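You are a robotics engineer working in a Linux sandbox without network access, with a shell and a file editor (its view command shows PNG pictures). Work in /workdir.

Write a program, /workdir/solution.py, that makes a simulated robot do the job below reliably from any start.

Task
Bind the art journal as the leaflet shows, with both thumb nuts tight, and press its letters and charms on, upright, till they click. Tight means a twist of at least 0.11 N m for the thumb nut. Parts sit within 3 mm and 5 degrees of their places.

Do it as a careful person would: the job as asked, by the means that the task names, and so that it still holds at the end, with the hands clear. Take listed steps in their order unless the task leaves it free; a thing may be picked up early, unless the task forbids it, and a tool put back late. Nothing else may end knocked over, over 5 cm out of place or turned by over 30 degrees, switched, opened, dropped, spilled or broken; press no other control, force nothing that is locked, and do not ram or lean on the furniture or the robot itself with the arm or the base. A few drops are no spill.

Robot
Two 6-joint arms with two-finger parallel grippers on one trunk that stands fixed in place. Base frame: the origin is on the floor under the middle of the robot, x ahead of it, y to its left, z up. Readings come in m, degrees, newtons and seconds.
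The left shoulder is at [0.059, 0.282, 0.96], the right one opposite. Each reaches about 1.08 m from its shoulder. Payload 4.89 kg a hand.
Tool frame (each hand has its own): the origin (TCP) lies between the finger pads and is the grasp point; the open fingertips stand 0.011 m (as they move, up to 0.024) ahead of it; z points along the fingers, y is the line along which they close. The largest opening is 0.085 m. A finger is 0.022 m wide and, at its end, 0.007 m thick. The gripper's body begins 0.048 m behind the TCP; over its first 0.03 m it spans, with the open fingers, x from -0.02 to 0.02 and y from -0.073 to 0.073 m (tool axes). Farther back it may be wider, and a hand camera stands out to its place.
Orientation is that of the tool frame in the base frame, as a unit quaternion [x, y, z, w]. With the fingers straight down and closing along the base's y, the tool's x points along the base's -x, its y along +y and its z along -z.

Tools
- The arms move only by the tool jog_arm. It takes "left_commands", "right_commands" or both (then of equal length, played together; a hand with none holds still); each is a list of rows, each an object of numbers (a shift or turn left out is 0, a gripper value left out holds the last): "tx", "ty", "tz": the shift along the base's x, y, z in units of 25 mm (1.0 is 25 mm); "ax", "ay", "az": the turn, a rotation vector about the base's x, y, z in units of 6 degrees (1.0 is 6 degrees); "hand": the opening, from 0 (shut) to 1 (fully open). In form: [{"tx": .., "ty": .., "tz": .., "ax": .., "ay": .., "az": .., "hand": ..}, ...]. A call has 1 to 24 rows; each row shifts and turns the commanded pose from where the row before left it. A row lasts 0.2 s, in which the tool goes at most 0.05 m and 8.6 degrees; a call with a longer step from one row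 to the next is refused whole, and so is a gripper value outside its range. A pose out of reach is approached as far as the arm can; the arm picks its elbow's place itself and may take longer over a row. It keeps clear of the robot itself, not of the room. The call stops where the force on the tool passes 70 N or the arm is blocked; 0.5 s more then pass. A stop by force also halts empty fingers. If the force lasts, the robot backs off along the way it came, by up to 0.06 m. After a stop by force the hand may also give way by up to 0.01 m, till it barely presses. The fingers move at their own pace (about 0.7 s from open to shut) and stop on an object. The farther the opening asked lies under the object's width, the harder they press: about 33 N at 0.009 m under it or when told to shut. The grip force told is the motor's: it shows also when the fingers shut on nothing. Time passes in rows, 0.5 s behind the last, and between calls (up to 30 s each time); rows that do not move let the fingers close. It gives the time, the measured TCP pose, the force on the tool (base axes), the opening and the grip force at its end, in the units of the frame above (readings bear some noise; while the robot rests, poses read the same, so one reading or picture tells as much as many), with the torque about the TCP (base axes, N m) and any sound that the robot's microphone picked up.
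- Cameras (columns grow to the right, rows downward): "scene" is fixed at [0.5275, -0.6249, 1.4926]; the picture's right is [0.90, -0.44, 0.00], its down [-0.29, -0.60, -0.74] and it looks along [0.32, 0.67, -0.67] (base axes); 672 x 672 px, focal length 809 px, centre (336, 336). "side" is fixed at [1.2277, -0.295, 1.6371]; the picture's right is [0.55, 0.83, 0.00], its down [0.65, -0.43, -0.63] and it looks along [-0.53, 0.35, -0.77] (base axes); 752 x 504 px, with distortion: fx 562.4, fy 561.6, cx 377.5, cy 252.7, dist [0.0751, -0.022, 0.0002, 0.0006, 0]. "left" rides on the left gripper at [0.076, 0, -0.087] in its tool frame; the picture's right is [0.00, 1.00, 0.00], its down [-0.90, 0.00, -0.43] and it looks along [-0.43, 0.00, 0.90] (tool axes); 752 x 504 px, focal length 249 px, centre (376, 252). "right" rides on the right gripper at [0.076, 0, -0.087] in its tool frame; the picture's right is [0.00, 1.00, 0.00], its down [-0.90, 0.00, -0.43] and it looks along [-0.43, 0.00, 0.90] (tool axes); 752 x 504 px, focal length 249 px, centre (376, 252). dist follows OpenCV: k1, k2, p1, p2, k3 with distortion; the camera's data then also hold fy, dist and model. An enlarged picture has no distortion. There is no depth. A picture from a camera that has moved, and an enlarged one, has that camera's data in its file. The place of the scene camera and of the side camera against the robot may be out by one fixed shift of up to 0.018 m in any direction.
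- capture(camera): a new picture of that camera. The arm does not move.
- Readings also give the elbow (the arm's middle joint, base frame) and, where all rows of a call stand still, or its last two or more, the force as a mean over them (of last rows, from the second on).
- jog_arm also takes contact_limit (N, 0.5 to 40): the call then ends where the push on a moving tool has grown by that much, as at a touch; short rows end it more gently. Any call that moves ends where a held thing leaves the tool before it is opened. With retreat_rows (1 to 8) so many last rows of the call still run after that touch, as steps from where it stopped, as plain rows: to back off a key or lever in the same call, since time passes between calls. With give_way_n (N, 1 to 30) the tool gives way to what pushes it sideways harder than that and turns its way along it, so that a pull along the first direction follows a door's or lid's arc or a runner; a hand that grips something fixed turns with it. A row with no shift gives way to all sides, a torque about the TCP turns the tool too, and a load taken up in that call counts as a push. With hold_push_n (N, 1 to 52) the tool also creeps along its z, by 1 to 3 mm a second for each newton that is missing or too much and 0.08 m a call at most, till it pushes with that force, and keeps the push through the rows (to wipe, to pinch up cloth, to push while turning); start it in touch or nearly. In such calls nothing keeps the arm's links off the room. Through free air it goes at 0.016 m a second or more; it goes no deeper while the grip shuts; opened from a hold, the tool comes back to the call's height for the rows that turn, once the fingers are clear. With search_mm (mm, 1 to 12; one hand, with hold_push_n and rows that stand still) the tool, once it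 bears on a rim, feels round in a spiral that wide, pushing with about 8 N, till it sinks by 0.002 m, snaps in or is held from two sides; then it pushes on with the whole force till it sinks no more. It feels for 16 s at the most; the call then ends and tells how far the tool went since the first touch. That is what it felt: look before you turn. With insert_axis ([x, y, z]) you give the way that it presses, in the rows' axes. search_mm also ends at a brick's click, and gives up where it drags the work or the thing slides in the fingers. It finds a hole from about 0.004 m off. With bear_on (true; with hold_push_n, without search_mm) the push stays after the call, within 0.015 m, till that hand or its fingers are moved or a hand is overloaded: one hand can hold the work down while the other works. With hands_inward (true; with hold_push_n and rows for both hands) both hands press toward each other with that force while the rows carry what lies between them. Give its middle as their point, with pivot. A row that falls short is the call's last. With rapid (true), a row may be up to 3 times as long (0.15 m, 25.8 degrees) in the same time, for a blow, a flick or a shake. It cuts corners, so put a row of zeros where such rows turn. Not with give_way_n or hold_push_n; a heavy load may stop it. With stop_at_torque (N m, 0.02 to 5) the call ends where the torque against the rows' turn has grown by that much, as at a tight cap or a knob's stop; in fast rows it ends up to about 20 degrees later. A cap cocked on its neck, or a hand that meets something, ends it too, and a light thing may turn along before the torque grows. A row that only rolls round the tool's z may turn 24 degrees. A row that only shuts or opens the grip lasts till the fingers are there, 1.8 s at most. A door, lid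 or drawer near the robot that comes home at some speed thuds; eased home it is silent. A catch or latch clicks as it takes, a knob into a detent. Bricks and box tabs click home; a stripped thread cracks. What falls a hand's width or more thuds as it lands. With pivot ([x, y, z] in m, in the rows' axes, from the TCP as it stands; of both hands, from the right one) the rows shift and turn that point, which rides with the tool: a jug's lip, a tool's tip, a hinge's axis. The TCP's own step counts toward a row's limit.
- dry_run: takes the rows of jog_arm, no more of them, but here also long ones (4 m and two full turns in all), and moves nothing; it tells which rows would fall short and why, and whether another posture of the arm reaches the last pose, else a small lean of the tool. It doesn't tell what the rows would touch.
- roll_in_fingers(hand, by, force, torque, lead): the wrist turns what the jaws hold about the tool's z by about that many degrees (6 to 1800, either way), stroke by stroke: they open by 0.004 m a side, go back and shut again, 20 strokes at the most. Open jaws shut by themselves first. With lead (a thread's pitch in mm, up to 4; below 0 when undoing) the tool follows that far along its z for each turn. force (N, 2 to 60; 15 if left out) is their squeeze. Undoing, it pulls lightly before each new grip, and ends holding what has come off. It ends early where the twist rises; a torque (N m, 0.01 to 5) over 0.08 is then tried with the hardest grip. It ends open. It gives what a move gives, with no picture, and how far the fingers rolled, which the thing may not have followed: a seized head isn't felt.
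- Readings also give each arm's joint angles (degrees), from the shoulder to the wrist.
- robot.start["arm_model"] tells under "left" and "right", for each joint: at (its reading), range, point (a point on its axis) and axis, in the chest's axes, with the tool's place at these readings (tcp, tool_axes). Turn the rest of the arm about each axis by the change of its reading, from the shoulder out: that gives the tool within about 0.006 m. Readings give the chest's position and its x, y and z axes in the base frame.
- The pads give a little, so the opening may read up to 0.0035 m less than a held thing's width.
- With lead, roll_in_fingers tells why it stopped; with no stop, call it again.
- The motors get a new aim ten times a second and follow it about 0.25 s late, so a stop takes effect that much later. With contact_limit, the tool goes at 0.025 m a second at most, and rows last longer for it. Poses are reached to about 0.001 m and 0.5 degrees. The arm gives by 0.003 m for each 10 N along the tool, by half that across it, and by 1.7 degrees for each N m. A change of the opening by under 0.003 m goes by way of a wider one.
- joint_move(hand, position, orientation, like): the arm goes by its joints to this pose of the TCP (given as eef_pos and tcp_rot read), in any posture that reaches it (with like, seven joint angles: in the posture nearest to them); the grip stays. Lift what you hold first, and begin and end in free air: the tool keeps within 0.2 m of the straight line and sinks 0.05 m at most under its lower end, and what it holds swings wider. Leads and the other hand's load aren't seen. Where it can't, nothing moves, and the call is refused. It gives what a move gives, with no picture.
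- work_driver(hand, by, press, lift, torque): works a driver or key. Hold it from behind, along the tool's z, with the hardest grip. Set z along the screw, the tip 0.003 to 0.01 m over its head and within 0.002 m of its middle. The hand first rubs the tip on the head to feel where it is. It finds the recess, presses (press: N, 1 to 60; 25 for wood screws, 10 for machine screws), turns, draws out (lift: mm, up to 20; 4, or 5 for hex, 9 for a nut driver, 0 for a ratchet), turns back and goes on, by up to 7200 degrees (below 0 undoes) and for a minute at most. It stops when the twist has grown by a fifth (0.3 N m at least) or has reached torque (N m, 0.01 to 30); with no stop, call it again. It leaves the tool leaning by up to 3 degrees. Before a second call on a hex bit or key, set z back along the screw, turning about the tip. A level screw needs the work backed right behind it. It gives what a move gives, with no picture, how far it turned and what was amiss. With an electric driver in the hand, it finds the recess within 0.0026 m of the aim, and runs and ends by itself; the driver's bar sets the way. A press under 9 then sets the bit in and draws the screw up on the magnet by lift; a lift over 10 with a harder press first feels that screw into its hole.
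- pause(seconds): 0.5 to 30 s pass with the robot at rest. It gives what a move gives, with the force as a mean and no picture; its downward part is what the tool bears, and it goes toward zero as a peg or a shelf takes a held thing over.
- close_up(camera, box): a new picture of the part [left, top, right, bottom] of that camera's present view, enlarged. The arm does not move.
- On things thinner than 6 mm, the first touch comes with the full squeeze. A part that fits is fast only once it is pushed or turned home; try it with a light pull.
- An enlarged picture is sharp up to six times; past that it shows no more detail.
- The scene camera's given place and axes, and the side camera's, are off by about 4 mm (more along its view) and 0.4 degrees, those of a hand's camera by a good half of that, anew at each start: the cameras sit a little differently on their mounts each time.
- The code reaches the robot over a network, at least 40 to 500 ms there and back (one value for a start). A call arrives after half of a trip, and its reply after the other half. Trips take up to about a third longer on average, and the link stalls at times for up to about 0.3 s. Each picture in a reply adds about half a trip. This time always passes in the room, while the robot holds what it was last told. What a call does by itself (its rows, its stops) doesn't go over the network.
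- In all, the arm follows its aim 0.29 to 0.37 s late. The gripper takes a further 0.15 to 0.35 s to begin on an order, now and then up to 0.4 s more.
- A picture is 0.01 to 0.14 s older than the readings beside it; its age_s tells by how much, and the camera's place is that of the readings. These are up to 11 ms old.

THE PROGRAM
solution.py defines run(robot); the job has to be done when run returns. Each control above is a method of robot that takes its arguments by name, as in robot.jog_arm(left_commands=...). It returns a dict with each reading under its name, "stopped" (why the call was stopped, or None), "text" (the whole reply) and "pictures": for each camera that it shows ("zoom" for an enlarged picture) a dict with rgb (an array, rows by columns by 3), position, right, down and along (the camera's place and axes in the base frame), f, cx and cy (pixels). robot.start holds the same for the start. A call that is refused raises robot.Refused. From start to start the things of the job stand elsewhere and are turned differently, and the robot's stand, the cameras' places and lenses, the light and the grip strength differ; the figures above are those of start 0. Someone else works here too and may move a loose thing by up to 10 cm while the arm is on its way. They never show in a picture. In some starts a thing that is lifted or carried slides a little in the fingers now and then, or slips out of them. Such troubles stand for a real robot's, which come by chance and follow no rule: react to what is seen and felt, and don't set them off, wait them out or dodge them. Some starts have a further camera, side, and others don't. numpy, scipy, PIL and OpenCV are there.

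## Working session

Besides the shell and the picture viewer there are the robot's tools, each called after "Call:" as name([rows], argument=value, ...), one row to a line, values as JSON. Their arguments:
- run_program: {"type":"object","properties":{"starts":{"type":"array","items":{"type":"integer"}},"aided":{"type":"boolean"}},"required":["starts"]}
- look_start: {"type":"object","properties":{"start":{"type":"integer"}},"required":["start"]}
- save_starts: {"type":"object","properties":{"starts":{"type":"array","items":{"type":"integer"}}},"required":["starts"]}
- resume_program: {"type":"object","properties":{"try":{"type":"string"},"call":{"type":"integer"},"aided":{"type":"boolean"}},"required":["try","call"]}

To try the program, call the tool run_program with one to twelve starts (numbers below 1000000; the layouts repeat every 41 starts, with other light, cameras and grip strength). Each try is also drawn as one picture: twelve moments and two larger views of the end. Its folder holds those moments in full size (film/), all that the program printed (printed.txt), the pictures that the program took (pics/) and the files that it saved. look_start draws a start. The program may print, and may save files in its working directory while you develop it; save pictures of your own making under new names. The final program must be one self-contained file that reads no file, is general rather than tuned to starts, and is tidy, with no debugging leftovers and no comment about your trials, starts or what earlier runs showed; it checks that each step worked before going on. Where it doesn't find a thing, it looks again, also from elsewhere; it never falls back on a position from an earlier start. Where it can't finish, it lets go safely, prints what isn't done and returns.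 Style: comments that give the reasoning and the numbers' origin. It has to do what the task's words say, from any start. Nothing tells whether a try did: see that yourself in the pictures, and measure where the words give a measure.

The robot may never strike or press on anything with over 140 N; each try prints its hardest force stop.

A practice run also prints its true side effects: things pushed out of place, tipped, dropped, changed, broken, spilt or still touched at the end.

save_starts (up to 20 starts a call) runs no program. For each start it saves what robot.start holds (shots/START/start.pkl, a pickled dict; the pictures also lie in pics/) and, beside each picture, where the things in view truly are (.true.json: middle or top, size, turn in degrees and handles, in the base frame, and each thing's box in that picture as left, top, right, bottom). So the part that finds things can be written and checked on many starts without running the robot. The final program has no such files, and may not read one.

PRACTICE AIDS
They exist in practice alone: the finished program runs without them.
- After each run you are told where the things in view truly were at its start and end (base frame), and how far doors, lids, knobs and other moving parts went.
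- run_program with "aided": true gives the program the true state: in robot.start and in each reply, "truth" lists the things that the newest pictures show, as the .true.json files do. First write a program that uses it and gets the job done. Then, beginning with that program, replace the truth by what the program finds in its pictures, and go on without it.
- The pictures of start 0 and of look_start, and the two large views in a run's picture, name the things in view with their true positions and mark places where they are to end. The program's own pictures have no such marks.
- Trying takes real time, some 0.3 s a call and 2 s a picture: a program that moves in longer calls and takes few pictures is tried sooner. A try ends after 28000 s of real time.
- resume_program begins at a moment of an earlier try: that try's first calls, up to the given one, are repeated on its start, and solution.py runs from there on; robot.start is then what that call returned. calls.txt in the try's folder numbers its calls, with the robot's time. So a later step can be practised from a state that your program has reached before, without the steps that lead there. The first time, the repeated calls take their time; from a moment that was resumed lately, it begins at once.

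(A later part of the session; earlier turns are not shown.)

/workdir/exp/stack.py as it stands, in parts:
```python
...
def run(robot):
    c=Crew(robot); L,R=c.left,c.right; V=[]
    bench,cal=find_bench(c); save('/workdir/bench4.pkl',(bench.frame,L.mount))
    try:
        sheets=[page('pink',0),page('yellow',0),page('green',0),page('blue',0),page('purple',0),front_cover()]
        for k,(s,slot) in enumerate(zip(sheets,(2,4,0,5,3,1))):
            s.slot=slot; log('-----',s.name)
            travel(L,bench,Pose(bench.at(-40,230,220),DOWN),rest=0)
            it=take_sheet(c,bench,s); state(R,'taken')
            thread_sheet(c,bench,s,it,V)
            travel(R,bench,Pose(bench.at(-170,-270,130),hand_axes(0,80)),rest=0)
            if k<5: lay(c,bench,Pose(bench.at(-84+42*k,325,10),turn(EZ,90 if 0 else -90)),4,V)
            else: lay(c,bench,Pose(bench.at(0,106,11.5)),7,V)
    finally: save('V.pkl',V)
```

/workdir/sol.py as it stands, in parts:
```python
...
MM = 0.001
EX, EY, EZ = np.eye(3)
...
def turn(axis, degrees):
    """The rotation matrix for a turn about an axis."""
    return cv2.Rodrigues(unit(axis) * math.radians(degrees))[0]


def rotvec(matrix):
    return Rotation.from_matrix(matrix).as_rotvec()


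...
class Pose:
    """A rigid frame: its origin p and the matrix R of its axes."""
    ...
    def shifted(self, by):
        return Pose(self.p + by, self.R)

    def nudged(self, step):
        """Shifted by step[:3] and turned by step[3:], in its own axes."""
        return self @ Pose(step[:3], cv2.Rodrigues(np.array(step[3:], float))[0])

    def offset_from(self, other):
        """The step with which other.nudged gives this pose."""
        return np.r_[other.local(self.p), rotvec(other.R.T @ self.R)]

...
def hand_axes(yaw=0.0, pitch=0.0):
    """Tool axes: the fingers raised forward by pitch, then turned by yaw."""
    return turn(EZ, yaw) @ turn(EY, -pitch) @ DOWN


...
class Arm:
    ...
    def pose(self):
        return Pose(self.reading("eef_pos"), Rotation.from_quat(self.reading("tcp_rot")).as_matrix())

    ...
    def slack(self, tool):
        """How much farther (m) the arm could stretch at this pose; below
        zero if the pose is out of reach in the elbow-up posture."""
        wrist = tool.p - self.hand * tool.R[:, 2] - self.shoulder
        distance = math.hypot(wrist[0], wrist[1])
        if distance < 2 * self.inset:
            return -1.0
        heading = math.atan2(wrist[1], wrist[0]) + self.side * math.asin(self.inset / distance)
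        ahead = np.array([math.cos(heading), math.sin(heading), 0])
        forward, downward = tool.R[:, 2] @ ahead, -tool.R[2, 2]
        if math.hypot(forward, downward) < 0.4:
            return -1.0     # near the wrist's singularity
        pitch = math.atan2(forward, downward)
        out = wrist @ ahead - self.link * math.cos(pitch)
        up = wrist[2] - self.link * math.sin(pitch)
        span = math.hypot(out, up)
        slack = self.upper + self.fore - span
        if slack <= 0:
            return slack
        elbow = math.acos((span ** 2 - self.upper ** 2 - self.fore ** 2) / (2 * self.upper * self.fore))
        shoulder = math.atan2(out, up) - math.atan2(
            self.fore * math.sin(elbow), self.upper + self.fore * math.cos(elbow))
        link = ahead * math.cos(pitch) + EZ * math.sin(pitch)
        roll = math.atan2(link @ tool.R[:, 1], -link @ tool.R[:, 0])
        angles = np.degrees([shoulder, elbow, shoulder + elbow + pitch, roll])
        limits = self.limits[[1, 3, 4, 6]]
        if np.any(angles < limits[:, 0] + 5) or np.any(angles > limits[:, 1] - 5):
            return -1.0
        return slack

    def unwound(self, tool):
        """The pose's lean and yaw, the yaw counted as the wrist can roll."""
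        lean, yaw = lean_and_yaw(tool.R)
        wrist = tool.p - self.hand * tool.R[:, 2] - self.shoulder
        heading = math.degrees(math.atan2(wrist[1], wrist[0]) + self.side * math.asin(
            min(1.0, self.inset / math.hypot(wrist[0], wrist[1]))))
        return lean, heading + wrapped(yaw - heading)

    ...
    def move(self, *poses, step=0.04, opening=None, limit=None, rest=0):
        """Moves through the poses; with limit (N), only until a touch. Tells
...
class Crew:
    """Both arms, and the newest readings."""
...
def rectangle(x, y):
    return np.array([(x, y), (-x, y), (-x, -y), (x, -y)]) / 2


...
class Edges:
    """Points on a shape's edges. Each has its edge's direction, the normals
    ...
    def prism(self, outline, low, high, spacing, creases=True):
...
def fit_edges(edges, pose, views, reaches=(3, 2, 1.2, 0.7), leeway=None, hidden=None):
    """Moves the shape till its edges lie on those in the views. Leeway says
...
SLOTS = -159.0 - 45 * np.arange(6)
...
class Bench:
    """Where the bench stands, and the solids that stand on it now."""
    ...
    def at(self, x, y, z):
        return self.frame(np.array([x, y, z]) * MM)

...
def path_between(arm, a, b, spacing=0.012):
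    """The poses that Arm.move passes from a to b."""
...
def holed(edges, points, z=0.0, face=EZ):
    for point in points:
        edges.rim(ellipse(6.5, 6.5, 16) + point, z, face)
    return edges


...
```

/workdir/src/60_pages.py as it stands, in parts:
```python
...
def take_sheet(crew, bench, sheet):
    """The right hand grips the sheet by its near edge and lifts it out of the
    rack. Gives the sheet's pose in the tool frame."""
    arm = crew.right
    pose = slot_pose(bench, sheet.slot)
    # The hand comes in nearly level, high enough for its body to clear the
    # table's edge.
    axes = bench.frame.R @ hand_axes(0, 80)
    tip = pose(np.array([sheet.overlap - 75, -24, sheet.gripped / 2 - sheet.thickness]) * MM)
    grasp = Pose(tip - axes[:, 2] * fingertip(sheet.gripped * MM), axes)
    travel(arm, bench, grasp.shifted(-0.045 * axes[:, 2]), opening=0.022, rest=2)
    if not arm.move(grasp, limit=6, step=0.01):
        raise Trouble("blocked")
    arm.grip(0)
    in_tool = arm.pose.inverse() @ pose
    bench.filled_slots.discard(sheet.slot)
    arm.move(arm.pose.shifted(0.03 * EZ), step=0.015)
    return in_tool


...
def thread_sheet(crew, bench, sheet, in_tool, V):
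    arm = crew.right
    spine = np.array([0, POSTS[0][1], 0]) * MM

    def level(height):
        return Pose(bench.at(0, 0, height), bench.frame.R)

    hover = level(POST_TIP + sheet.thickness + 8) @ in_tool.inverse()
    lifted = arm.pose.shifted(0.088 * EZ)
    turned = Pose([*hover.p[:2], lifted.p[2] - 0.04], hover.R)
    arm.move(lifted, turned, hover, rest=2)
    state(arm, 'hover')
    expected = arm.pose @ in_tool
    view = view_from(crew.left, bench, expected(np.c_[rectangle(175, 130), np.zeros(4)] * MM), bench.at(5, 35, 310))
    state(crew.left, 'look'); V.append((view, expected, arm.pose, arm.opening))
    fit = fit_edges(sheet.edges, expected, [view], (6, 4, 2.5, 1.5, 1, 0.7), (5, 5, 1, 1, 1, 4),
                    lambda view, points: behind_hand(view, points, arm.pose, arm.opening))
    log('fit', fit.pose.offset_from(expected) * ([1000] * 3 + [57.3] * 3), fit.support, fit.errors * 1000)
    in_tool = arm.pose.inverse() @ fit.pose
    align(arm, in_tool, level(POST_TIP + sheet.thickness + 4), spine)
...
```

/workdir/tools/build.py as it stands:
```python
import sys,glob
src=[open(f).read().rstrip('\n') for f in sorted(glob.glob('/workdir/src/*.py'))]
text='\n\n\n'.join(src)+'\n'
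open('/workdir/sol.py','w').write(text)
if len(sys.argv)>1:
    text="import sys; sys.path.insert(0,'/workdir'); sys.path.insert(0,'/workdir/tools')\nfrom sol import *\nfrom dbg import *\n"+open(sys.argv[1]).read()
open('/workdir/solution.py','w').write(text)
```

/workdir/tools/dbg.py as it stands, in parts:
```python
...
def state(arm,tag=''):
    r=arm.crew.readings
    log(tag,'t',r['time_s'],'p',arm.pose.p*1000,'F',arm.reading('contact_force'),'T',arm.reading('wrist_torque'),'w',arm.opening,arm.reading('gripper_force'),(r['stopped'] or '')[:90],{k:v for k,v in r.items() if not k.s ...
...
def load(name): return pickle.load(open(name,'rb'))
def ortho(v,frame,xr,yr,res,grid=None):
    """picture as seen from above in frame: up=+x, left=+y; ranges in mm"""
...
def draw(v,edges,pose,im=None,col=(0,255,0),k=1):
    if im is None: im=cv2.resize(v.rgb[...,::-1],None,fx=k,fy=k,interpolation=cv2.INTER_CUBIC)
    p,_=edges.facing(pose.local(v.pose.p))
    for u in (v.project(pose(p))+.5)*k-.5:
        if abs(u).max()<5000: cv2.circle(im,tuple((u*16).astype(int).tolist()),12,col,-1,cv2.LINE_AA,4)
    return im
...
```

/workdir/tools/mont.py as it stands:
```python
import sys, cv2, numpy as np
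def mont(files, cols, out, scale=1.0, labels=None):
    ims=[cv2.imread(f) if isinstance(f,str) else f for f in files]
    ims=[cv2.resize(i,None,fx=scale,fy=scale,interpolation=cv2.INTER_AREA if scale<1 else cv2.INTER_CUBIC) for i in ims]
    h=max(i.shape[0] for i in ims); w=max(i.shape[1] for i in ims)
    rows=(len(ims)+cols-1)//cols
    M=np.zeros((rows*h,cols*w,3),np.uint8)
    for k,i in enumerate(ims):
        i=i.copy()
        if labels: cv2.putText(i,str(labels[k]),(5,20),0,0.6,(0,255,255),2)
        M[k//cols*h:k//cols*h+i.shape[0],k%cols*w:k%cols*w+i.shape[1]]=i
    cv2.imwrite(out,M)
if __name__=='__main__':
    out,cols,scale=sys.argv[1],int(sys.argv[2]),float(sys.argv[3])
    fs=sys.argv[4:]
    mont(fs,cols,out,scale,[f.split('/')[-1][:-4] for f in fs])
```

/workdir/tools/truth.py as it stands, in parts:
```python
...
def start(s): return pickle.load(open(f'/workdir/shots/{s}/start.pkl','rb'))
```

View /workdir/runs/015_start4/film.png

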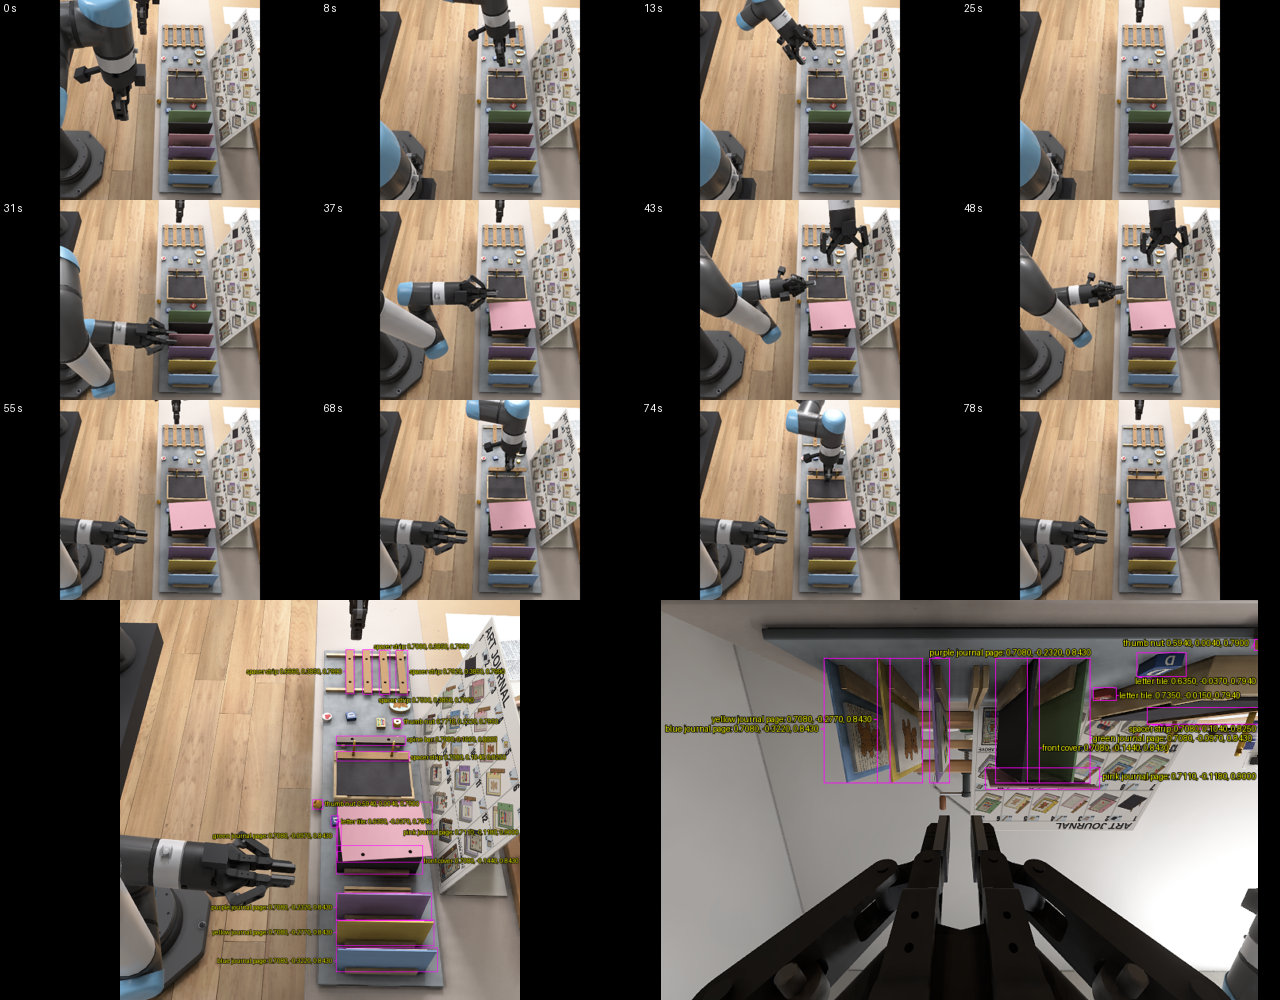

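```bash
cd /workdir; python3 tools/mont.py view/a.png 3 0.9 runs/015_start4/film/04_31s.png runs/015_start4/film/05_37s.png runs/015_start4/film/06_43s.png; sed -n 20,30p runs/015_start4/calls.txt; python3 - <<'E'
import sys; sys.path[:0]=['/workdir','/workdir/tools']
from sol import *; from dbg import *; from truth import *
class Rb: start=start(4)
c=Crew(Rb); R=c.right
a=Pose([.6367,-.1887,.9876],hand_axes(0,80)); b=Pose([.6366,.031,.947],turn(EX,91)@a.R)
print(R.unwound(a),R.unwound(b))
for p in path_between(R,a,b,.04): print(p.p*1000,np.degrees(rotvec(p.R@a.R.T)),R.slack(p))
E
```

```text
20 33.9 s jog_arm
21 36.7 s jog_arm
22 40.0 s jog_arm
23 40.2 s close_up
24 42.9 s jog_arm
25 45.0 s jog_arm
26 46.6 s jog_arm
27 48.2 s jog_arm
28 48.3 s close_up
29 51.4 s jog_arm
30 54.8 s jog_arm
(array([ 0. , -1.4,  0. ]), -3.552713678800501e-15) (array([ 0.27, -1.55,  0.  ]), -80.98630308148255)
[ 636.7 -188.7  987.6] [0. 0. 0.] 0.4466392878524714
[ 636.69 -168.73  983.91] [ 8.26 -0.74 -0.39] 0.4355491121172735
[ 636.68 -148.75  980.22] [16.53 -1.35 -0.68] 0.42374922260603004
[ 636.67 -128.78  976.53] [24.82 -1.83 -0.89] 0.4112726194470222
[ 636.66 -108.81  972.84] [33.1  -2.17 -1.01] 0.3981517386080479
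[636.65 -88.84 969.15] [41.39 -2.36 -1.06] 0.38441819814812817
[636.65 -68.86 965.45] [49.68 -2.4  -1.03] 0.37010262210816003
[636.64 -48.89 961.76] [57.97 -2.28 -0.94] 0.35523452802183514
[636.63 -28.92 958.07] [66.25 -1.99 -0.79] 0.33984226448710486
[636.62  -8.95 954.38] [74.52 -1.52 -0.57] 0.32395298650572346
[636.61  11.03 950.69] [82.77 -0.86 -0.31] 0.307592657988475
[636.6  31.  947. ] [91.  0. -0.] 0.29078607265819556
```

View /workdir/view/a.png

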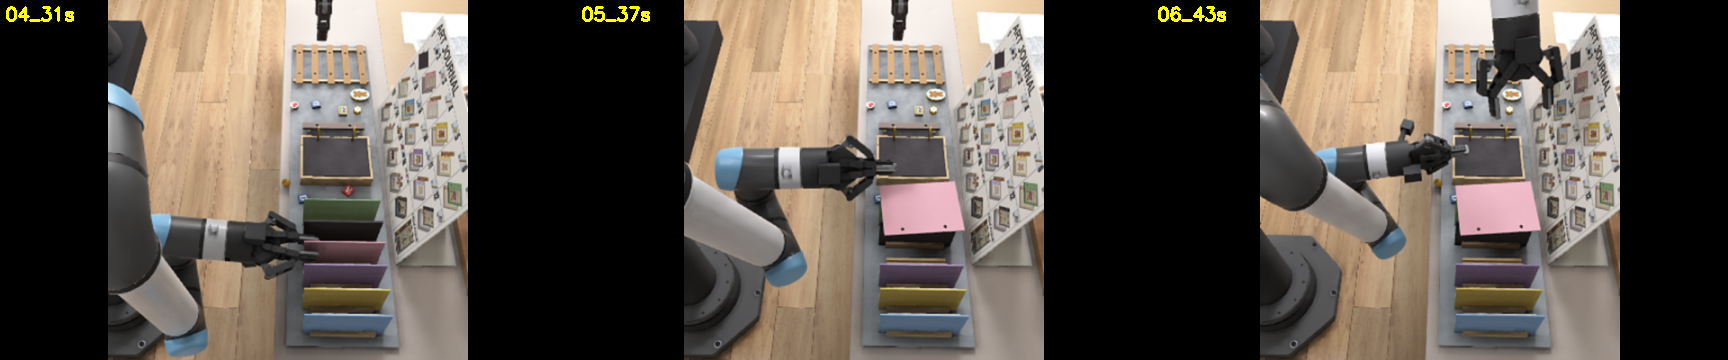

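```bash
cd /workdir; sed -i 's/limits\[:, 0\] + 5) or np.any(angles > limits\[:, 1\] - 5)/limits[:, 0] + 3) or np.any(angles > limits[:, 1] - 3)/' src/20_arm.py; python3 tools/build.py; python3 - <<'E'
import sys; sys.path[:0]=['/workdir','/workdir/tools']
from sol import *; from dbg import *; from truth import *
class Rb: start=start(4)
c=Crew(Rb); R=c.right; print(R.limits.tolist())
for pitch in (80,70,60):
  for K in ((.708,-.04),(.708,.06),(.708,.16),(.758,-.04),(.908,.01)):
    B=Bench(Pose([*K,.789])); out=[]
    for slot in (0,2,5):
        ax=hand_axes(0,pitch); g=Pose(B.at(-72,SLOTS[slot],82),ax)
        up=g.shifted(EZ*.14); h=Pose(B.at(-72,-28,100),turn(EX,90)@ax); t=Pose([*h.p[:2],up.p[2]],h.R); lo=Pose(B.at(-72,-28,55),h.R)
        segs=[(g.shifted(-.045*ax[:,2]),g),(g,up),(up,t),(t,lo),(lo,lo.shifted(-.045*lo.R[:,2]))]
        out.append(''.join('.' if min(R.slack(p) for p in path_between(R,a,b))>0 else 'X' for a,b in segs))
    print(pitch,K,out)
E
```

```text
[[-170.0, 170.0], [-95.0, 112.0], [0.0, 0.0], [2.0, 164.0], [-66.0, 273.0], [-170.0, 170.0], [-175.0, 175.0]]
80 (0.708, -0.04) ['.....', 'X....', 'X....']
80 (0.708, 0.06) ['.....', '.....', 'X....']
80 (0.708, 0.16) ['.....', '.....', '.....']
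80 (0.758, -0.04) ['.....', '.....', '.....']
80 (0.908, 0.01) ['.....', '.....', '.....']
70 (0.708, -0.04) ['....X', '....X', '....X']
70 (0.708, 0.06) ['.....', '.....', '.....']
70 (0.708, 0.16) ['.....', '.....', '.....']
70 (0.758, -0.04) ['.....', '.....', '.....']
70 (0.908, 0.01) ['.....', '.....', '.....']
60 (0.708, -0.04) ['....X', '....X', '....X']
60 (0.708, 0.06) ['.....', '.....', '.....']
60 (0.708, 0.16) ['.....', '.....', '.....']
60 (0.758, -0.04) ['.....', '.....', '.....']
60 (0.908, 0.01) ['.....', '.....', '.....']
```

```bash
cd /workdir; sed -i 's/hand_axes(0, 80)/hand_axes(0, 74)/; s/lifted = arm.pose.shifted(0.088 \* EZ)/lifted = arm.pose.shifted(0.11 * EZ)/; s/lifted.p\[2\] - 0.04\]/lifted.p[2] - 0.03]/' src/60_pages.py; python3 - <<'E'
s=open('/workdir/src/60_pages.py').read()
s=s.replace("    arm.move(lifted, turned, hover, rest=2)\n","    arm.move(lifted, rest=1); state(arm, 'lifted')\n    arm.move(turned, hover, rest=2)\n")
open('/workdir/src/60_pages.py','w').write(s)
E
sed -i 's/hand_axes(0,80)/hand_axes(0,74)/; s/bench.at(-170,-270,130)/bench.at(-140,-270,150)/' exp/stack.py; python3 tools/build.py exp/stack.py
```

```text
(no output)
```

Call:
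run_program(starts=[4,45])

```text
start 4: the program ran to its end; ended at 326 s after 182 calls; force stops 0; side effects: aj page blue on the floor; picture: runs/016_start4/film.png
truly, at the start (base frame, m): pink journal page middle [0.708, -0.187, 0.843], turned 90.0 degrees; spacer strip middle [0.624, 0.385, 0.799], turned 0.0 degrees; yellow journal page middle [0.708, -0.277, 0.843], turned 90.0 degrees; spacer strip middle [0.666, 0.385, 0.799], turned 0.0 degrees; green journal page middle [0.708, -0.097, 0.843], turned 90.0 degrees; spacer strip middle [0.708, 0.385, 0.799], turned 0.0 degrees; blue journal page middle [0.708, -0.322, 0.843], turned 90.0 degrees; spacer strip middle [0.75, 0.385, 0.799], turned 0.0 degrees; purple journal page middle [0.708, -0.232, 0.843], turned 90.0 degrees; spacer strip middle [0.792, 0.385, 0.799], turned 0.0 degrees; front cover middle [0.708, -0.143, 0.843], turned 90.0 degrees; spine bar middle [0.708, 0.166, 0.8], turned -90.0 degrees; thumb nut middle [0.595, 0.006, 0.791], turned 129.0 degrees; thumb nut middle [0.771, 0.222, 0.795], turned -26.0 degrees; letter tile middle [0.635, -0.037, 0.794], turned -80.0 degrees; letter tile middle [0.735, -0.015, 0.794], turned 139.0 degrees
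truly, at the end (base frame, m): pink journal page middle [0.707, 0.059, 0.826], turned -91.0 degrees; spacer strip middle [0.704, 0.134, 0.791], turned 86.0 degrees; yellow journal page middle [0.707, 0.059, 0.832], turned -90.0 degrees; spacer strip middle [0.709, 0.103, 0.833], turned 90.0 degrees; green journal page middle [0.707, 0.059, 0.839], turned -90.0 degrees; spacer strip middle [0.708, 0.104, 0.84], turned 90.0 degrees; blue journal page middle [0.27, 0.0, 0.027], turned -3.0 degrees; spacer strip middle [0.709, 0.103, 0.844], turned 90.0 degrees; purple journal page middle [0.708, 0.059, 0.847], turned -90.0 degrees; spacer strip middle [0.708, 0.103, 0.85], turned 91.0 degrees; front cover middle [0.707, 0.059, 0.854], turned -91.0 degrees; spine bar middle [0.708, 0.104, 0.86], turned -90.0 degrees; thumb nut middle [0.595, 0.006, 0.79], turned 129.0 degrees; thumb nut middle [0.771, 0.222, 0.795], turned -26.0 degrees; letter tile middle [0.635, -0.037, 0.794], turned -80.0 degrees; letter tile middle [0.735, -0.015, 0.794], turned 139.0 degrees

start 45: the program ran to its end; ended at 320 s after 183 calls; force stops 0; side effects: aj page purple on the floor; picture: runs/016_start45/film.png
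truly, at the start (base frame, m): pink journal page middle [0.708, -0.187, 0.843], turned 90.0 degrees; spacer strip middle [0.624, 0.385, 0.799], turned 0.0 degrees; yellow journal page middle [0.708, -0.277, 0.843], turned 90.0 degrees; spacer strip middle [0.666, 0.385, 0.799], turned 0.0 degrees; green journal page middle [0.708, -0.097, 0.843], turned 90.0 degrees; spacer strip middle [0.708, 0.385, 0.799], turned 0.0 degrees; blue journal page middle [0.708, -0.322, 0.843], turned 90.0 degrees; spacer strip middle [0.75, 0.385, 0.799], turned 0.0 degrees; purple journal page middle [0.708, -0.232, 0.843], turned 90.0 degrees; spacer strip middle [0.792, 0.385, 0.799], turned 0.0 degrees; front cover middle [0.708, -0.143, 0.843], turned 90.0 degrees; spine bar middle [0.708, 0.166, 0.8], turned -90.0 degrees; thumb nut middle [0.595, 0.006, 0.791], turned 129.0 degrees; thumb nut middle [0.771, 0.222, 0.795], turned -26.0 degrees; letter tile middle [0.635, -0.037, 0.794], turned -80.0 degrees; letter tile middle [0.735, -0.015, 0.794], turned 139.0 degrees
truly, at the end (base frame, m): pink journal page middle [0.707, 0.06, 0.826], turned -91.0 degrees; spacer strip middle [0.709, 0.104, 0.827], turned 90.0 degrees; yellow journal page middle [0.707, 0.06, 0.832], turned -91.0 degrees; spacer strip middle [0.711, 0.091, 0.837], turned 109.0 degrees; green journal page middle [0.718, 0.052, 0.841], turned -78.0 degrees; spacer strip middle [0.708, 0.087, 0.85], turned -90.0 degrees; blue journal page middle [0.703, 0.027, 0.847], turned -89.0 degrees; spacer strip middle [0.702, 0.068, 0.85], turned 90.0 degrees; purple journal page middle [0.415, -0.06, 0.003], turned -93.0 degrees; spacer strip middle [0.709, 0.104, 0.845], turned 90.0 degrees; front cover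 middle [0.708, 0.059, 0.855], turned -90.0 degrees; spine bar middle [0.709, 0.104, 0.861], turned -90.0 degrees; thumb nut middle [0.595, 0.006, 0.79], turned 129.0 degrees; thumb nut middle [0.771, 0.222, 0.795], turned -26.0 degrees; letter tile middle [0.636, -0.024, 0.794], turned -84.0 degrees; letter tile middle [0.735, -0.015, 0.794], turned 139.0 degrees
```

```bash
cd /workdir; for s in 4 45; do grep -vE '^(True|look|strip|aligned|lifted)' runs/016_start$s/log.txt | sed -E 's/([0-9]\.[0-9]{2})[0-9]+/\1/g; s/array//g; s/T \[[^]]*\]//; s/\{\}//' | tr -s ' ' | cut -c1-150; echo ======; done
```

```text
----- pink page
taken t 34.0 p [ 637.9 -188.3 903.5] F [-0.3, -0.1, -0.3] w 0.00 39.0 
hover t 39.7 p [637.9 28.9 883.8] F [0.5, 0.5, 0.1] w 0.00 39.0 
fit [-0.82 -1.09 -0.75 0.72 0.01 0.15] 0.82 [0.12 0.09 0.19 5.52 4.64 1.42]
down 0.03 False t 46.0 p [638. 29.6 849.7] F [-0.1, 0.7, -0.4] w 0.00 38.3 stopped in row 7 (right hand): the force on the tool changed by as much as 
out t 48.9 p [594.9 17.7 850.3] F [0.2, -0.9, 0.1] w 0.01 0.2 
gripped t 62.7 p [625. 385.9 821.8] F [-0.3, 0.3, 0.2] w 0.01 40.3 
in hand [ 0.55 1.37 0.13 -0.12 -1.08 0.43] 0.43 70
down t 73.6 p [707.2 102.6 849.3] F [-0.5, 0.1, 3.4] w 0.0 30.0 
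bottom 35.30 tip 36.67 stack 36.0
----- yellow page
taken t 85.8 p [ 638. -278.4 903.4] F [-0.2, -0.1, -1.6] w 0.00 38.7 
hover t 91.4 p [637.9 28.3 883.1] F [0.7, -0.3, -0.4] w 0.00 38.9 
fit [-1.17 -0.16 -0.96 0.52 -0.15 0.16] 0.86 [0.12 0.1 0.17 5.23 4.81 1.51]
down 0.02 True t 98.8 p [637.8 30.8 852.9] F [0.0, -1.3, -0.4] w 0.00 39.0 
out t 102.1 p [594.8 18.5 853.3] F [-0.5, -0.6, 0.1] w 0.01 0.0 
gripped t 115.7 p [665.7 385. 821.7] F [-0.5, -0.7, 0.6] w 0.01 39.6 
in hand [ 0.6 -0.38 -0.2 0. 0.27 -0.15] 0.87 129
down t 126.7 p [708.5 103.7 855.2] F [-0.2, 0.8, 3.6] w 0.01 39.7 
bottom 41.01 tip 42.51 stack 42.0
----- green page
taken t 139.0 p [637.4 -99.1 902.1] F [0.6, 0.2, -0.2] w 0.00 38.5 
hover t 144.6 p [637.6 28.8 882.5] F [-0.3, -0.5, -0.1] w 0.00 38.9 
fit [-2.01 3.23 -1.45 1.16 0.12 3.93] 0.80 [0.12 0.1 0.19 6.03 4.91 1.51]
down 0.02 True t 151.7 p [637.3 28.8 858.6] F [0.6, 0.3, 0.5] w 0.00 38.9 
out t 154.9 p [593.4 19.5 858.7] F [0.0, -0.3, -0.3] w 0.01 0.1 
gripped t 168.8 p [707.7 385.4 821.6] F [-0.2, -0.8, -0.4] w 0.01 39.7 
in hand [ 0.14 -0.37 0.11 0.02 0.46 0.14] 0.89 130
down t 178.4 p [707.4 103.5 862. ] F [0.0, -0.5, 0.4] w 0.01 39.6 stopped in row 9 (left hand): the force on the tool changed by as much as was asked;
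bottom 48.18 tip 49.30 stack 48.0
----- blue page
taken t 190.9 p [ 638.7 -323.3 903.6] F [-0.1, 0.2, -0.2] w 0.00 38.4 
hover t 196.4 p [637.3 28.8 883.7] F [-0.2, -0.2, -0.5] w 0.00 38.9 
fit [-1.28 1.84 0.43 0.03 0.01 0.05] 0.18 [ 0.37 0.34 0.55 15.09 13.79 5.51]
down 0.01 False t 201.8 p [638.2 27.1 873.6] F [-0.6, -0.4, 0.8] w 0.00 38.7 stopped in row 3 (right hand): the force on the tool changed by as much a
out t 204.9 p [594.9 14.6 872.8] F [-0.1, -0.1, -0.5] w 0.01 0.6 
gripped t 218.8 p [749.7 384.6 821. ] F [-0.2, -0.1, 0.1] w 0.01 39.7 
in hand [-0.44 -0.14 2.12 0.11 1.61 -0.32] 0.77 135
down t 228.0 p [708.6 103.3 864.4] F [0.0, 0.6, 4.3] w 0.01 39.8 
bottom 53.19 tip 51.71 stack 54.0
----- purple page
taken t 240.4 p [ 638.7 -233.6 902.2] F [0.0, 0.6, 0.8] w 0.00 38.9 
hover t 245.9 p [637.6 30.4 882.3] F [-0.3, -0.5, -0.6] w 0.00 38.5 
fit [-1.11 -1.66 -0.71 0.87 0.33 0.17] 0.83 [0.12 0.09 0.18 5.56 4.81 1.46]
down 0.01 True t 252.6 p [639.4 30.1 869.5] F [1.1, -0.6, 0.4] w 0.00 38.5 
out t 256.0 p [596.8 18.2 869.9] F [-0.2, 0.9, -0.3] w 0.01 0.0 
gripped t 269.9 p [792.9 384.8 821.2] F [0.5, 0.8, 0.1] w 0.01 39.7 
in hand [ 0.45 0.94 -0.4 -0.11 0.04 0.35] 0.90 129
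down t 278.7 p [708.6 103.3 871.9] F [-0.2, -0.1, 0.4] w 0.01 39.4 
bottom 57.97 tip 59.20 stack 60.0
----- front cover
taken t 291.1 p [ 627.5 -146.9 902.5] F [0.9, 0.7, -0.2] w 0.00 36.2 
hover t 296.7 p [625.5 30.4 883.3] F [0.5, -0.5, -0.7] w 0.00 36.5 
fit [-0.22 -0.37 -0.13 1.13 -0.13 0.16] 0.97 [0.15 0.07 0.18 4.52 5.1 1.35]
down 0.01 True t 301.9 p [626.7 30.3 869.8] F [-0.1, 0.4, -0.5] w 0.00 35.8 
out t 305.1 p [584.1 18.6 869.3] F [0.0, -0.9, -0.8] w 0.01 0.0 
gripped t 316.6 p [708.4 166.4 821.3] F [-0.4, 0.4, 0.0] w 0.01 39.4 
in hand [ 0.23 0.46 -0.51 -0.11 -0.06 -0.02] 0.94 129
down t 323.2 p [708.5 103.8 880.7] F [-0.8, -0.7, 0.9] w 0.01 39.6 
bottom 66.59 tip 67.99 stack 68.0
======
----- pink page
taken t 33.0 p [ 637.3 -188.9 902.7] F [-0.4, 0.4, -0.2] w 0.00 22.2 
hover t 38.5 p [638.8 29.3 883.1] F [-1.8, -0.2, 0.1] w 0.00 22.0 
fit [-0.49 -0.37 -1.83 0.89 -0.09 0.04] 0.82 [0.13 0.1 0.2 5.63 4.98 1.55]
down 0.03 False t 44.8 p [637.5 29.5 849.7] F [0.2, -0.3, 1.0] w 0.00 21.8 stopped in row 7 (right hand): the force on the tool changed by as much as 
out t 48.4 p [594.4 17.8 849.8] F [0.1, -1.2, 0.3] w 0.01 0.1 
gripped t 62.4 p [625.8 385.2 820.8] F [-1.0, 0.4, 0.5] w 0.01 23.1 
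in hand [ 0.22 1.14 0.77 -0.11 0.81 0.01] 0.91 133
down t 72.2 p [708.4 103.5 849.7] F [-1.8, -0.5, 1.7] w 0.01 23.3 stopped in row 11 (left hand): the force on the tool changed by as much as was asked
bottom 37.47 tip 37.12 stack 36.0
----- yellow page
taken t 84.3 p [ 638.9 -278.8 903.7] F [0.2, -0.2, -0.6] w 0.00 21.9 
hover t 89.8 p [638.6 27.7 882.2] F [-0.1, 0.0, 0.0] w 0.00 22.2 
fit [-1.42 2.94 -1.93 0.73 0.05 3.05] 0.86 [0.12 0.09 0.18 5.41 4.75 1.44]
down 0.02 True t 95.8 p [637.6 30.3 852.9] F [-0.5, -0.6, 0.0] w 0.00 21.9 
out t 99.0 p [593.6 21.2 852.9] F [1.0, -0.2, -0.6] w 0.01 0.0 
gripped t 112.9 p [666.7 385.4 821.1] F [0.2, 0.1, -0.2] w 0.01 22.7 
in hand [-0.32 0.44 2.38 -0.03 2.06 -0.38] 0.77 133
down t 120.9 p [709. 103.6 896.6] F [0.6, -0.1, 0.9] w 0.01 23.1 stopped in row 3 (left hand): the force on the tool changed by as much as was asked; 
bottom 85.60 tip 84.02 stack 42.0
----- green page
taken t 133.0 p [637.1 -98.2 903.2] F [-0.3, 0.6, -0.5] w 0.00 22.1 
hover t 138.6 p [635.7 30. 883.3] F [0.4, 0.6, -0.8] w 0.00 22.2 
fit [ 0.19 -0.71 -1.22 0.48 0.04 -0.01] 0.80 [0.13 0.11 0.21 6.06 5.45 1.75]
down 0.02 False t 145.1 p [637.5 28.5 878.1] F [0.3, 0.0, -0.6] w 0.00 22.1 stopped in row 3 (right hand): the force on the tool changed by as much as
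out t 148.1 p [594.8 16.3 877.9] F [-0.4, -0.3, 1.1] w 0.01 0.1 
gripped t 162.2 p [708.9 385.4 820.1] F [0.2, -0.2, 0.0] w 0.01 22.4 
in hand [-1.06 0.35 2.77 0.05 2.44 -0.29] 0.82 133
down t 170.1 p [708.8 103.6 895.9] F [-0.4, 0.6, 1.9] w 0.01 22.5 stopped in row 3 (left hand): the force on the tool changed by as much as was asked;
bottom 86.38 tip 83.34 stack 48.0
----- blue page
taken t 182.3 p [ 637.1 -323.9 902.8] F [-0.7, 0.1, -0.6] w 0.00 21.8 
hover t 187.8 p [637.6 28.6 882.1] F [0.9, -0.2, 0.0] w 0.00 22.1 
fit [-0.17 -0.77 -1.55 1.03 -0.24 -0.01] 0.81 [0.13 0.1 0.2 5.53 5. 1.49]
down 0.01 False t 193.2 p [637.1 29.4 878. ] F [0.2, 0.6, -0.1] w 0.00 22.0 stopped in row 4 (right hand): the force on the tool changed by as much as
out t 196.3 p [594.2 17.2 876.3] F [0.2, 0.5, -0.4] w 0.01 0.0 
gripped t 210.4 p [752. 385.6 821.6] F [-0.4, 0.0, 0.0] w 0.01 22.9 
in hand [ 0.95 1.37 -0.21 -0.12 2.86 0.37] 0.85 131
down t 219.8 p [707.3 103.5 896.6] F [0.7, 0.7, 1.1] w 0.01 23.1 stopped in row 4 (left hand): the force on the tool changed by as much as was asked; 
bottom 82.67 tip 84.05 stack 54.0
----- purple page
taken t 231.9 p [ 638.1 -233.9 903.3] F [0.2, 0.3, 0.2] w 0.00 22.4 
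hover t 237.5 p [637.6 28.7 883.3] F [-0.2, -0.8, 5.0] w 0.00 22.1 
fit [-0.15 -0.98 -1.06 1.75 -0.46 0.03] 0.83 [0.12 0.09 0.2 5.26 4.95 1.53]
down 0.01 False t 244.2 p [637.7 29.9 878.6] F [0.8, 1.0, 5.8] w 0.00 23.1 stopped in row 3 (right hand): the force on the tool changed by as much as 
out t 247.6 p [594.9 18. 878.2] F [0.7, -0.5, -0.1] w 0.01 0.4 
gripped t 261.4 p [793.5 384.6 820.5] F [0.4, -0.1, 0.0] w 0.01 22.7 
in hand [ 0.26 1.13 0.75 -0.11 0.74 -0.03] 0.85 134
down t 270.8 p [709.2 102.8 895.9] F [0.5, 0.5, 0.2] w 0.01 22.8 stopped in row 3 (left hand): the force on the tool changed by as much as was asked; 
bottom 83.86 tip 83.31 stack 60.0
----- front cover
taken t 282.9 p [ 627.6 -146.8 902.8] F [0.0, -0.1, -0.1] w 0.00 19.8 
hover t 288.5 p [627.3 29.1 882.1] F [0.3, -0.3, -0.9] w 0.00 19.4 
fit [ 0.2 -0.93 -0.54 0.96 -0.22 0.09] 0.98 [0.15 0.07 0.19 4.78 5.42 1.4 ]
down 0.01 True t 295.2 p [626.5 29. 869.6] F [-0.7, -0.3, 0.1] w 0.00 19.1 
out t 298.2 p [583.7 16.2 869.3] F [-0.7, 0.7, 0.1] w 0.01 0.1 
gripped t 309.5 p [709.4 165.5 822. ] F [0.4, -0.1, 0.5] w 0.01 23.5 
in hand [-0.67 -0.28 0.61 -0.01 0.91 0.2 ] 0.92 132
down t 317.5 p [710.3 103.5 879.5] F [-0.2, -0.3, 0.1] w 0.01 22.8 
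bottom 65.97 tip 66.91 stack 68.0
======
```

```bash
cd /workdir
cat > /tmp/t2.py <<'E'
import sys; sys.path[:0]=['/workdir','/workdir/tools']
from sol import *; from dbg import *; from mont import mont
V=load('runs/016_start4/V.pkl'); W=load('runs/016_start45/V.pkl')
E=holed(Edges().prism(rectangle(150,18),-2,2,3,creases=False),[(-40,0),(40,0)],2)
ims=[V[9][0].rgb[...,::-1],V[1][0].rgb[...,::-1],draw(V[2][0],E,V[2][1]),draw(W[5][0],E,W[5][1]),W[3][0].rgb[...,::-1],W[6][0].rgb[...,::-1]]
mont(ims,2,'view/a.png',1)
E
python3 /tmp/t2.py
```

```text
(no output)
```

View /workdir/view/a.png

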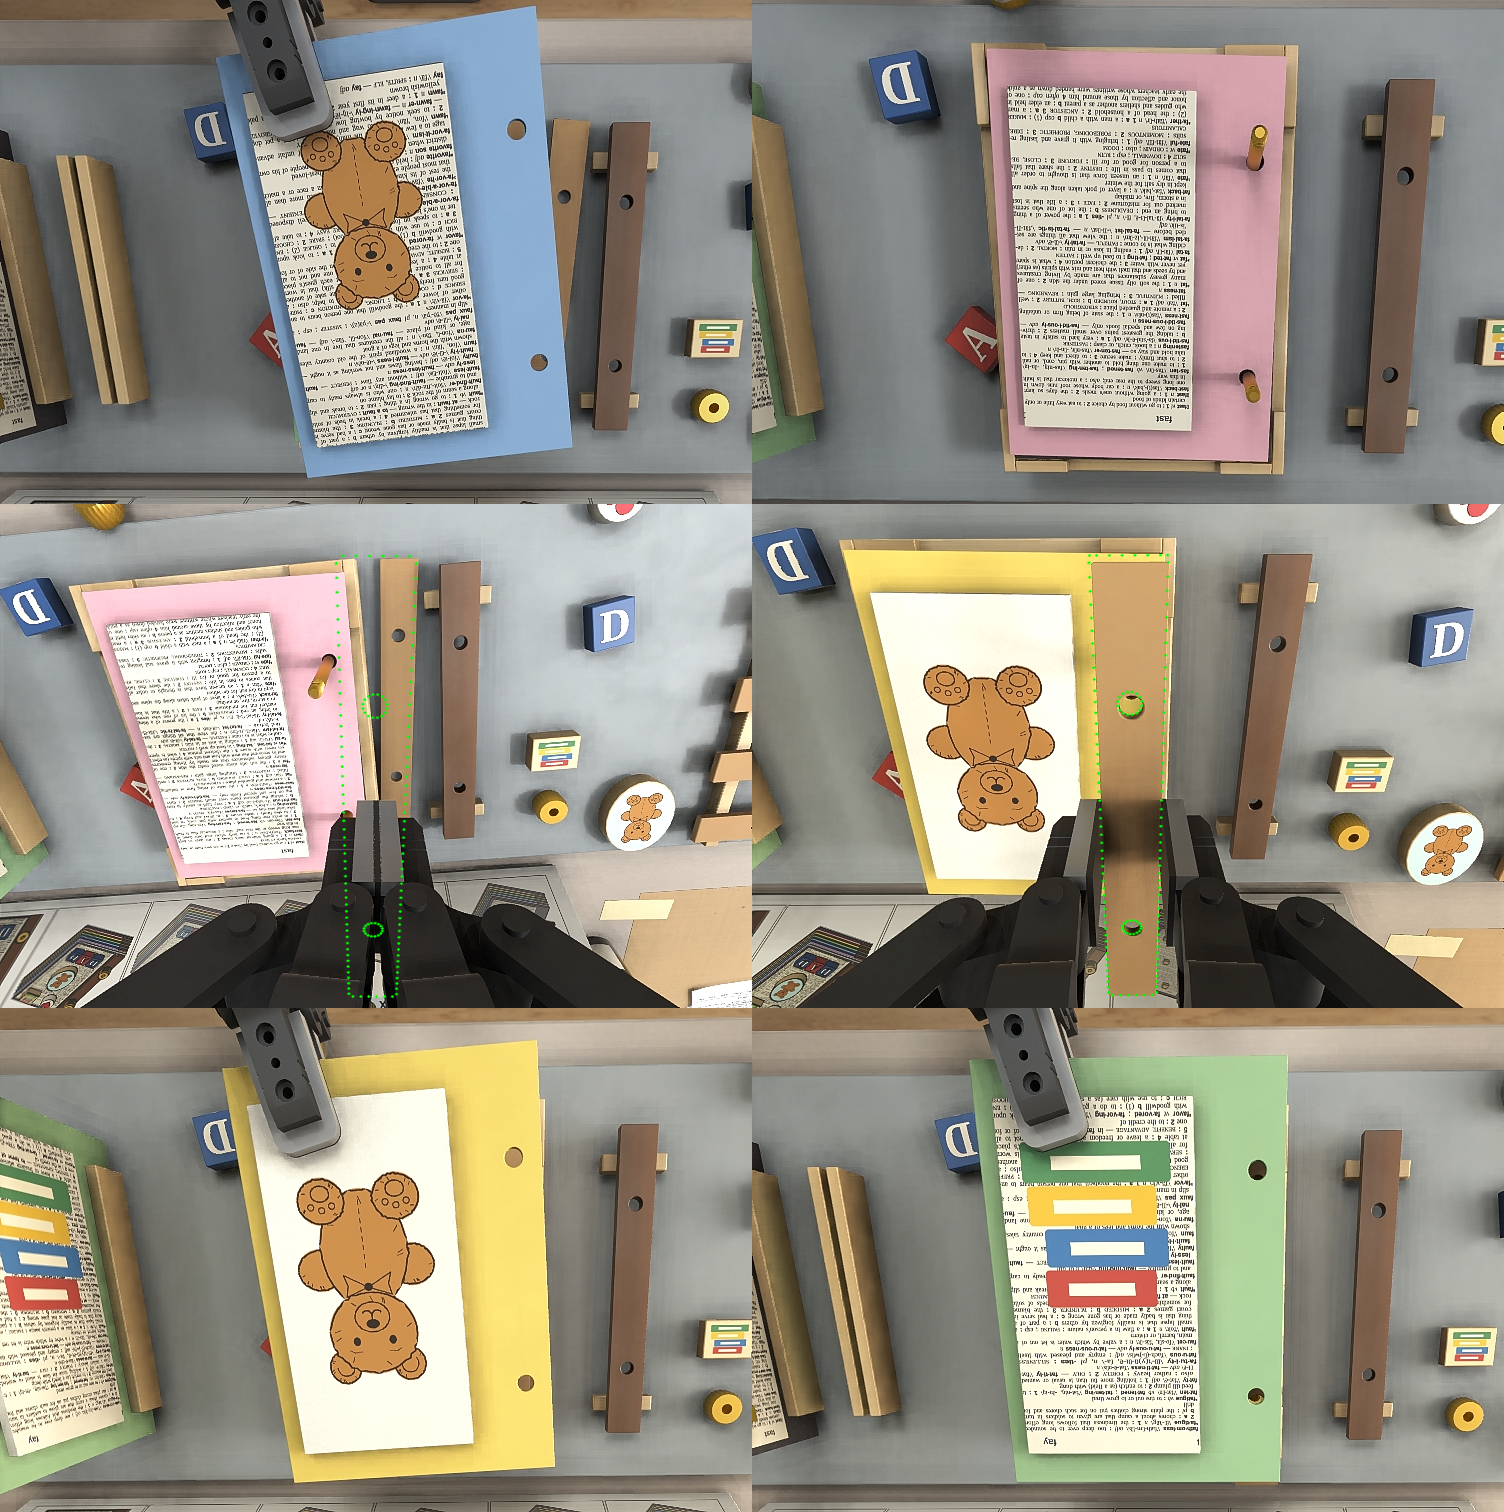

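```bash
cd /workdir; cat > /tmp/t2.py <<'E'
import sys; sys.path[:0]=['/workdir','/workdir/tools']
from sol import *; from dbg import *; from mont import mont
ims=[]
E=holed(Edges().prism(rectangle(150,18),-2,2,3,creases=False),[(-40,0),(40,0)],2)
for s in (4,45):
  W=load(f'runs/016_start{s}/V.pkl')
  for k in (2,5,8,11,14):
    v,ex=W[k]; res=[]
    for dz,dp in itertools.product((-3,0,3),(-3,0,3)):
        f=fit_edges(E,ex.nudged([0,0,dz*MM,0,math.radians(dp),0]),[v],(2,1.2,.8,.6),(5,2,4,2,5,2))
        res.append((f.support,f.pose.offset_from(ex)*([1000]*3+[57.3]*3),f))
    res.sort(key=lambda r:-r[0]); print(s,k,[(round(r[0],2),r[1]) for r in res[:1]],round(res[-1][0],2),res[0][2].errors*([1000]*3+[57.3]*3))
    if s==45 and k in(2,5,8): ims.append(np.hstack([ortho(v,P.shifted(P.R[:,2]*.002),(-80,80),(-20,20),.17,10) for P in (ex,res[0][2].pose)]))
mont(ims,3,'view/a.png',1)
E
python3 /tmp/t2.py
```

```text
4 2 [(0.53, array([ 0.41,  2.05, -3.64, -0.05, -3.1 ,  0.61]))] 0.41 [0.29 0.33 1.44 2.   1.25 0.35]
4 5 [(0.9, array([ 0.59, -0.39, -0.12, -0.01,  0.33, -0.15]))] 0.72 [0.17 0.09 0.44 1.69 0.35 0.1 ]
4 8 [(0.91, array([ 0.11, -0.38,  0.19,  0.01,  0.52,  0.15]))] 0.72 [0.24 0.09 0.49 1.77 0.38 0.1 ]
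4 11 [(0.86, array([ 0.57, -0.31,  0.08,  0.03,  0.09, -0.18]))] 0.64 [0.27 0.1  0.61 1.78 0.46 0.11]
4 14 [(0.92, array([ 0.53,  0.95, -0.58, -0.06, -0.04,  0.36]))] 0.68 [0.27 0.09 0.54 1.71 0.38 0.1 ]
45 2 [(0.91, array([ 0.14,  1.14,  1.02, -0.07,  0.96, -0.01]))] 0.74 [0.25 0.09 0.53 1.8  0.41 0.11]
45 5 [(0.9, array([-0.25,  0.43,  2.3 ,  0.03,  1.74, -0.32]))] 0.7 [0.24 0.09 0.51 1.94 0.51 0.1 ]
45 8 [(0.89, array([ 1.  , -0.02, -1.12, -0.01, -0.13,  0.05]))] 0.7 [0.2  0.1  0.53 1.75 0.43 0.1 ]
45 11 [(0.93, array([ 0.81,  1.41, -0.96,  0.07,  3.92,  0.4 ]))] 0.67 [0.41 0.09 0.6  1.74 0.39 0.09]
45 14 [(0.86, array([ 0.12,  1.15,  1.01, -0.07,  0.87, -0.02]))] 0.72 [0.44 0.09 0.7  1.78 0.43 0.1 ]
```

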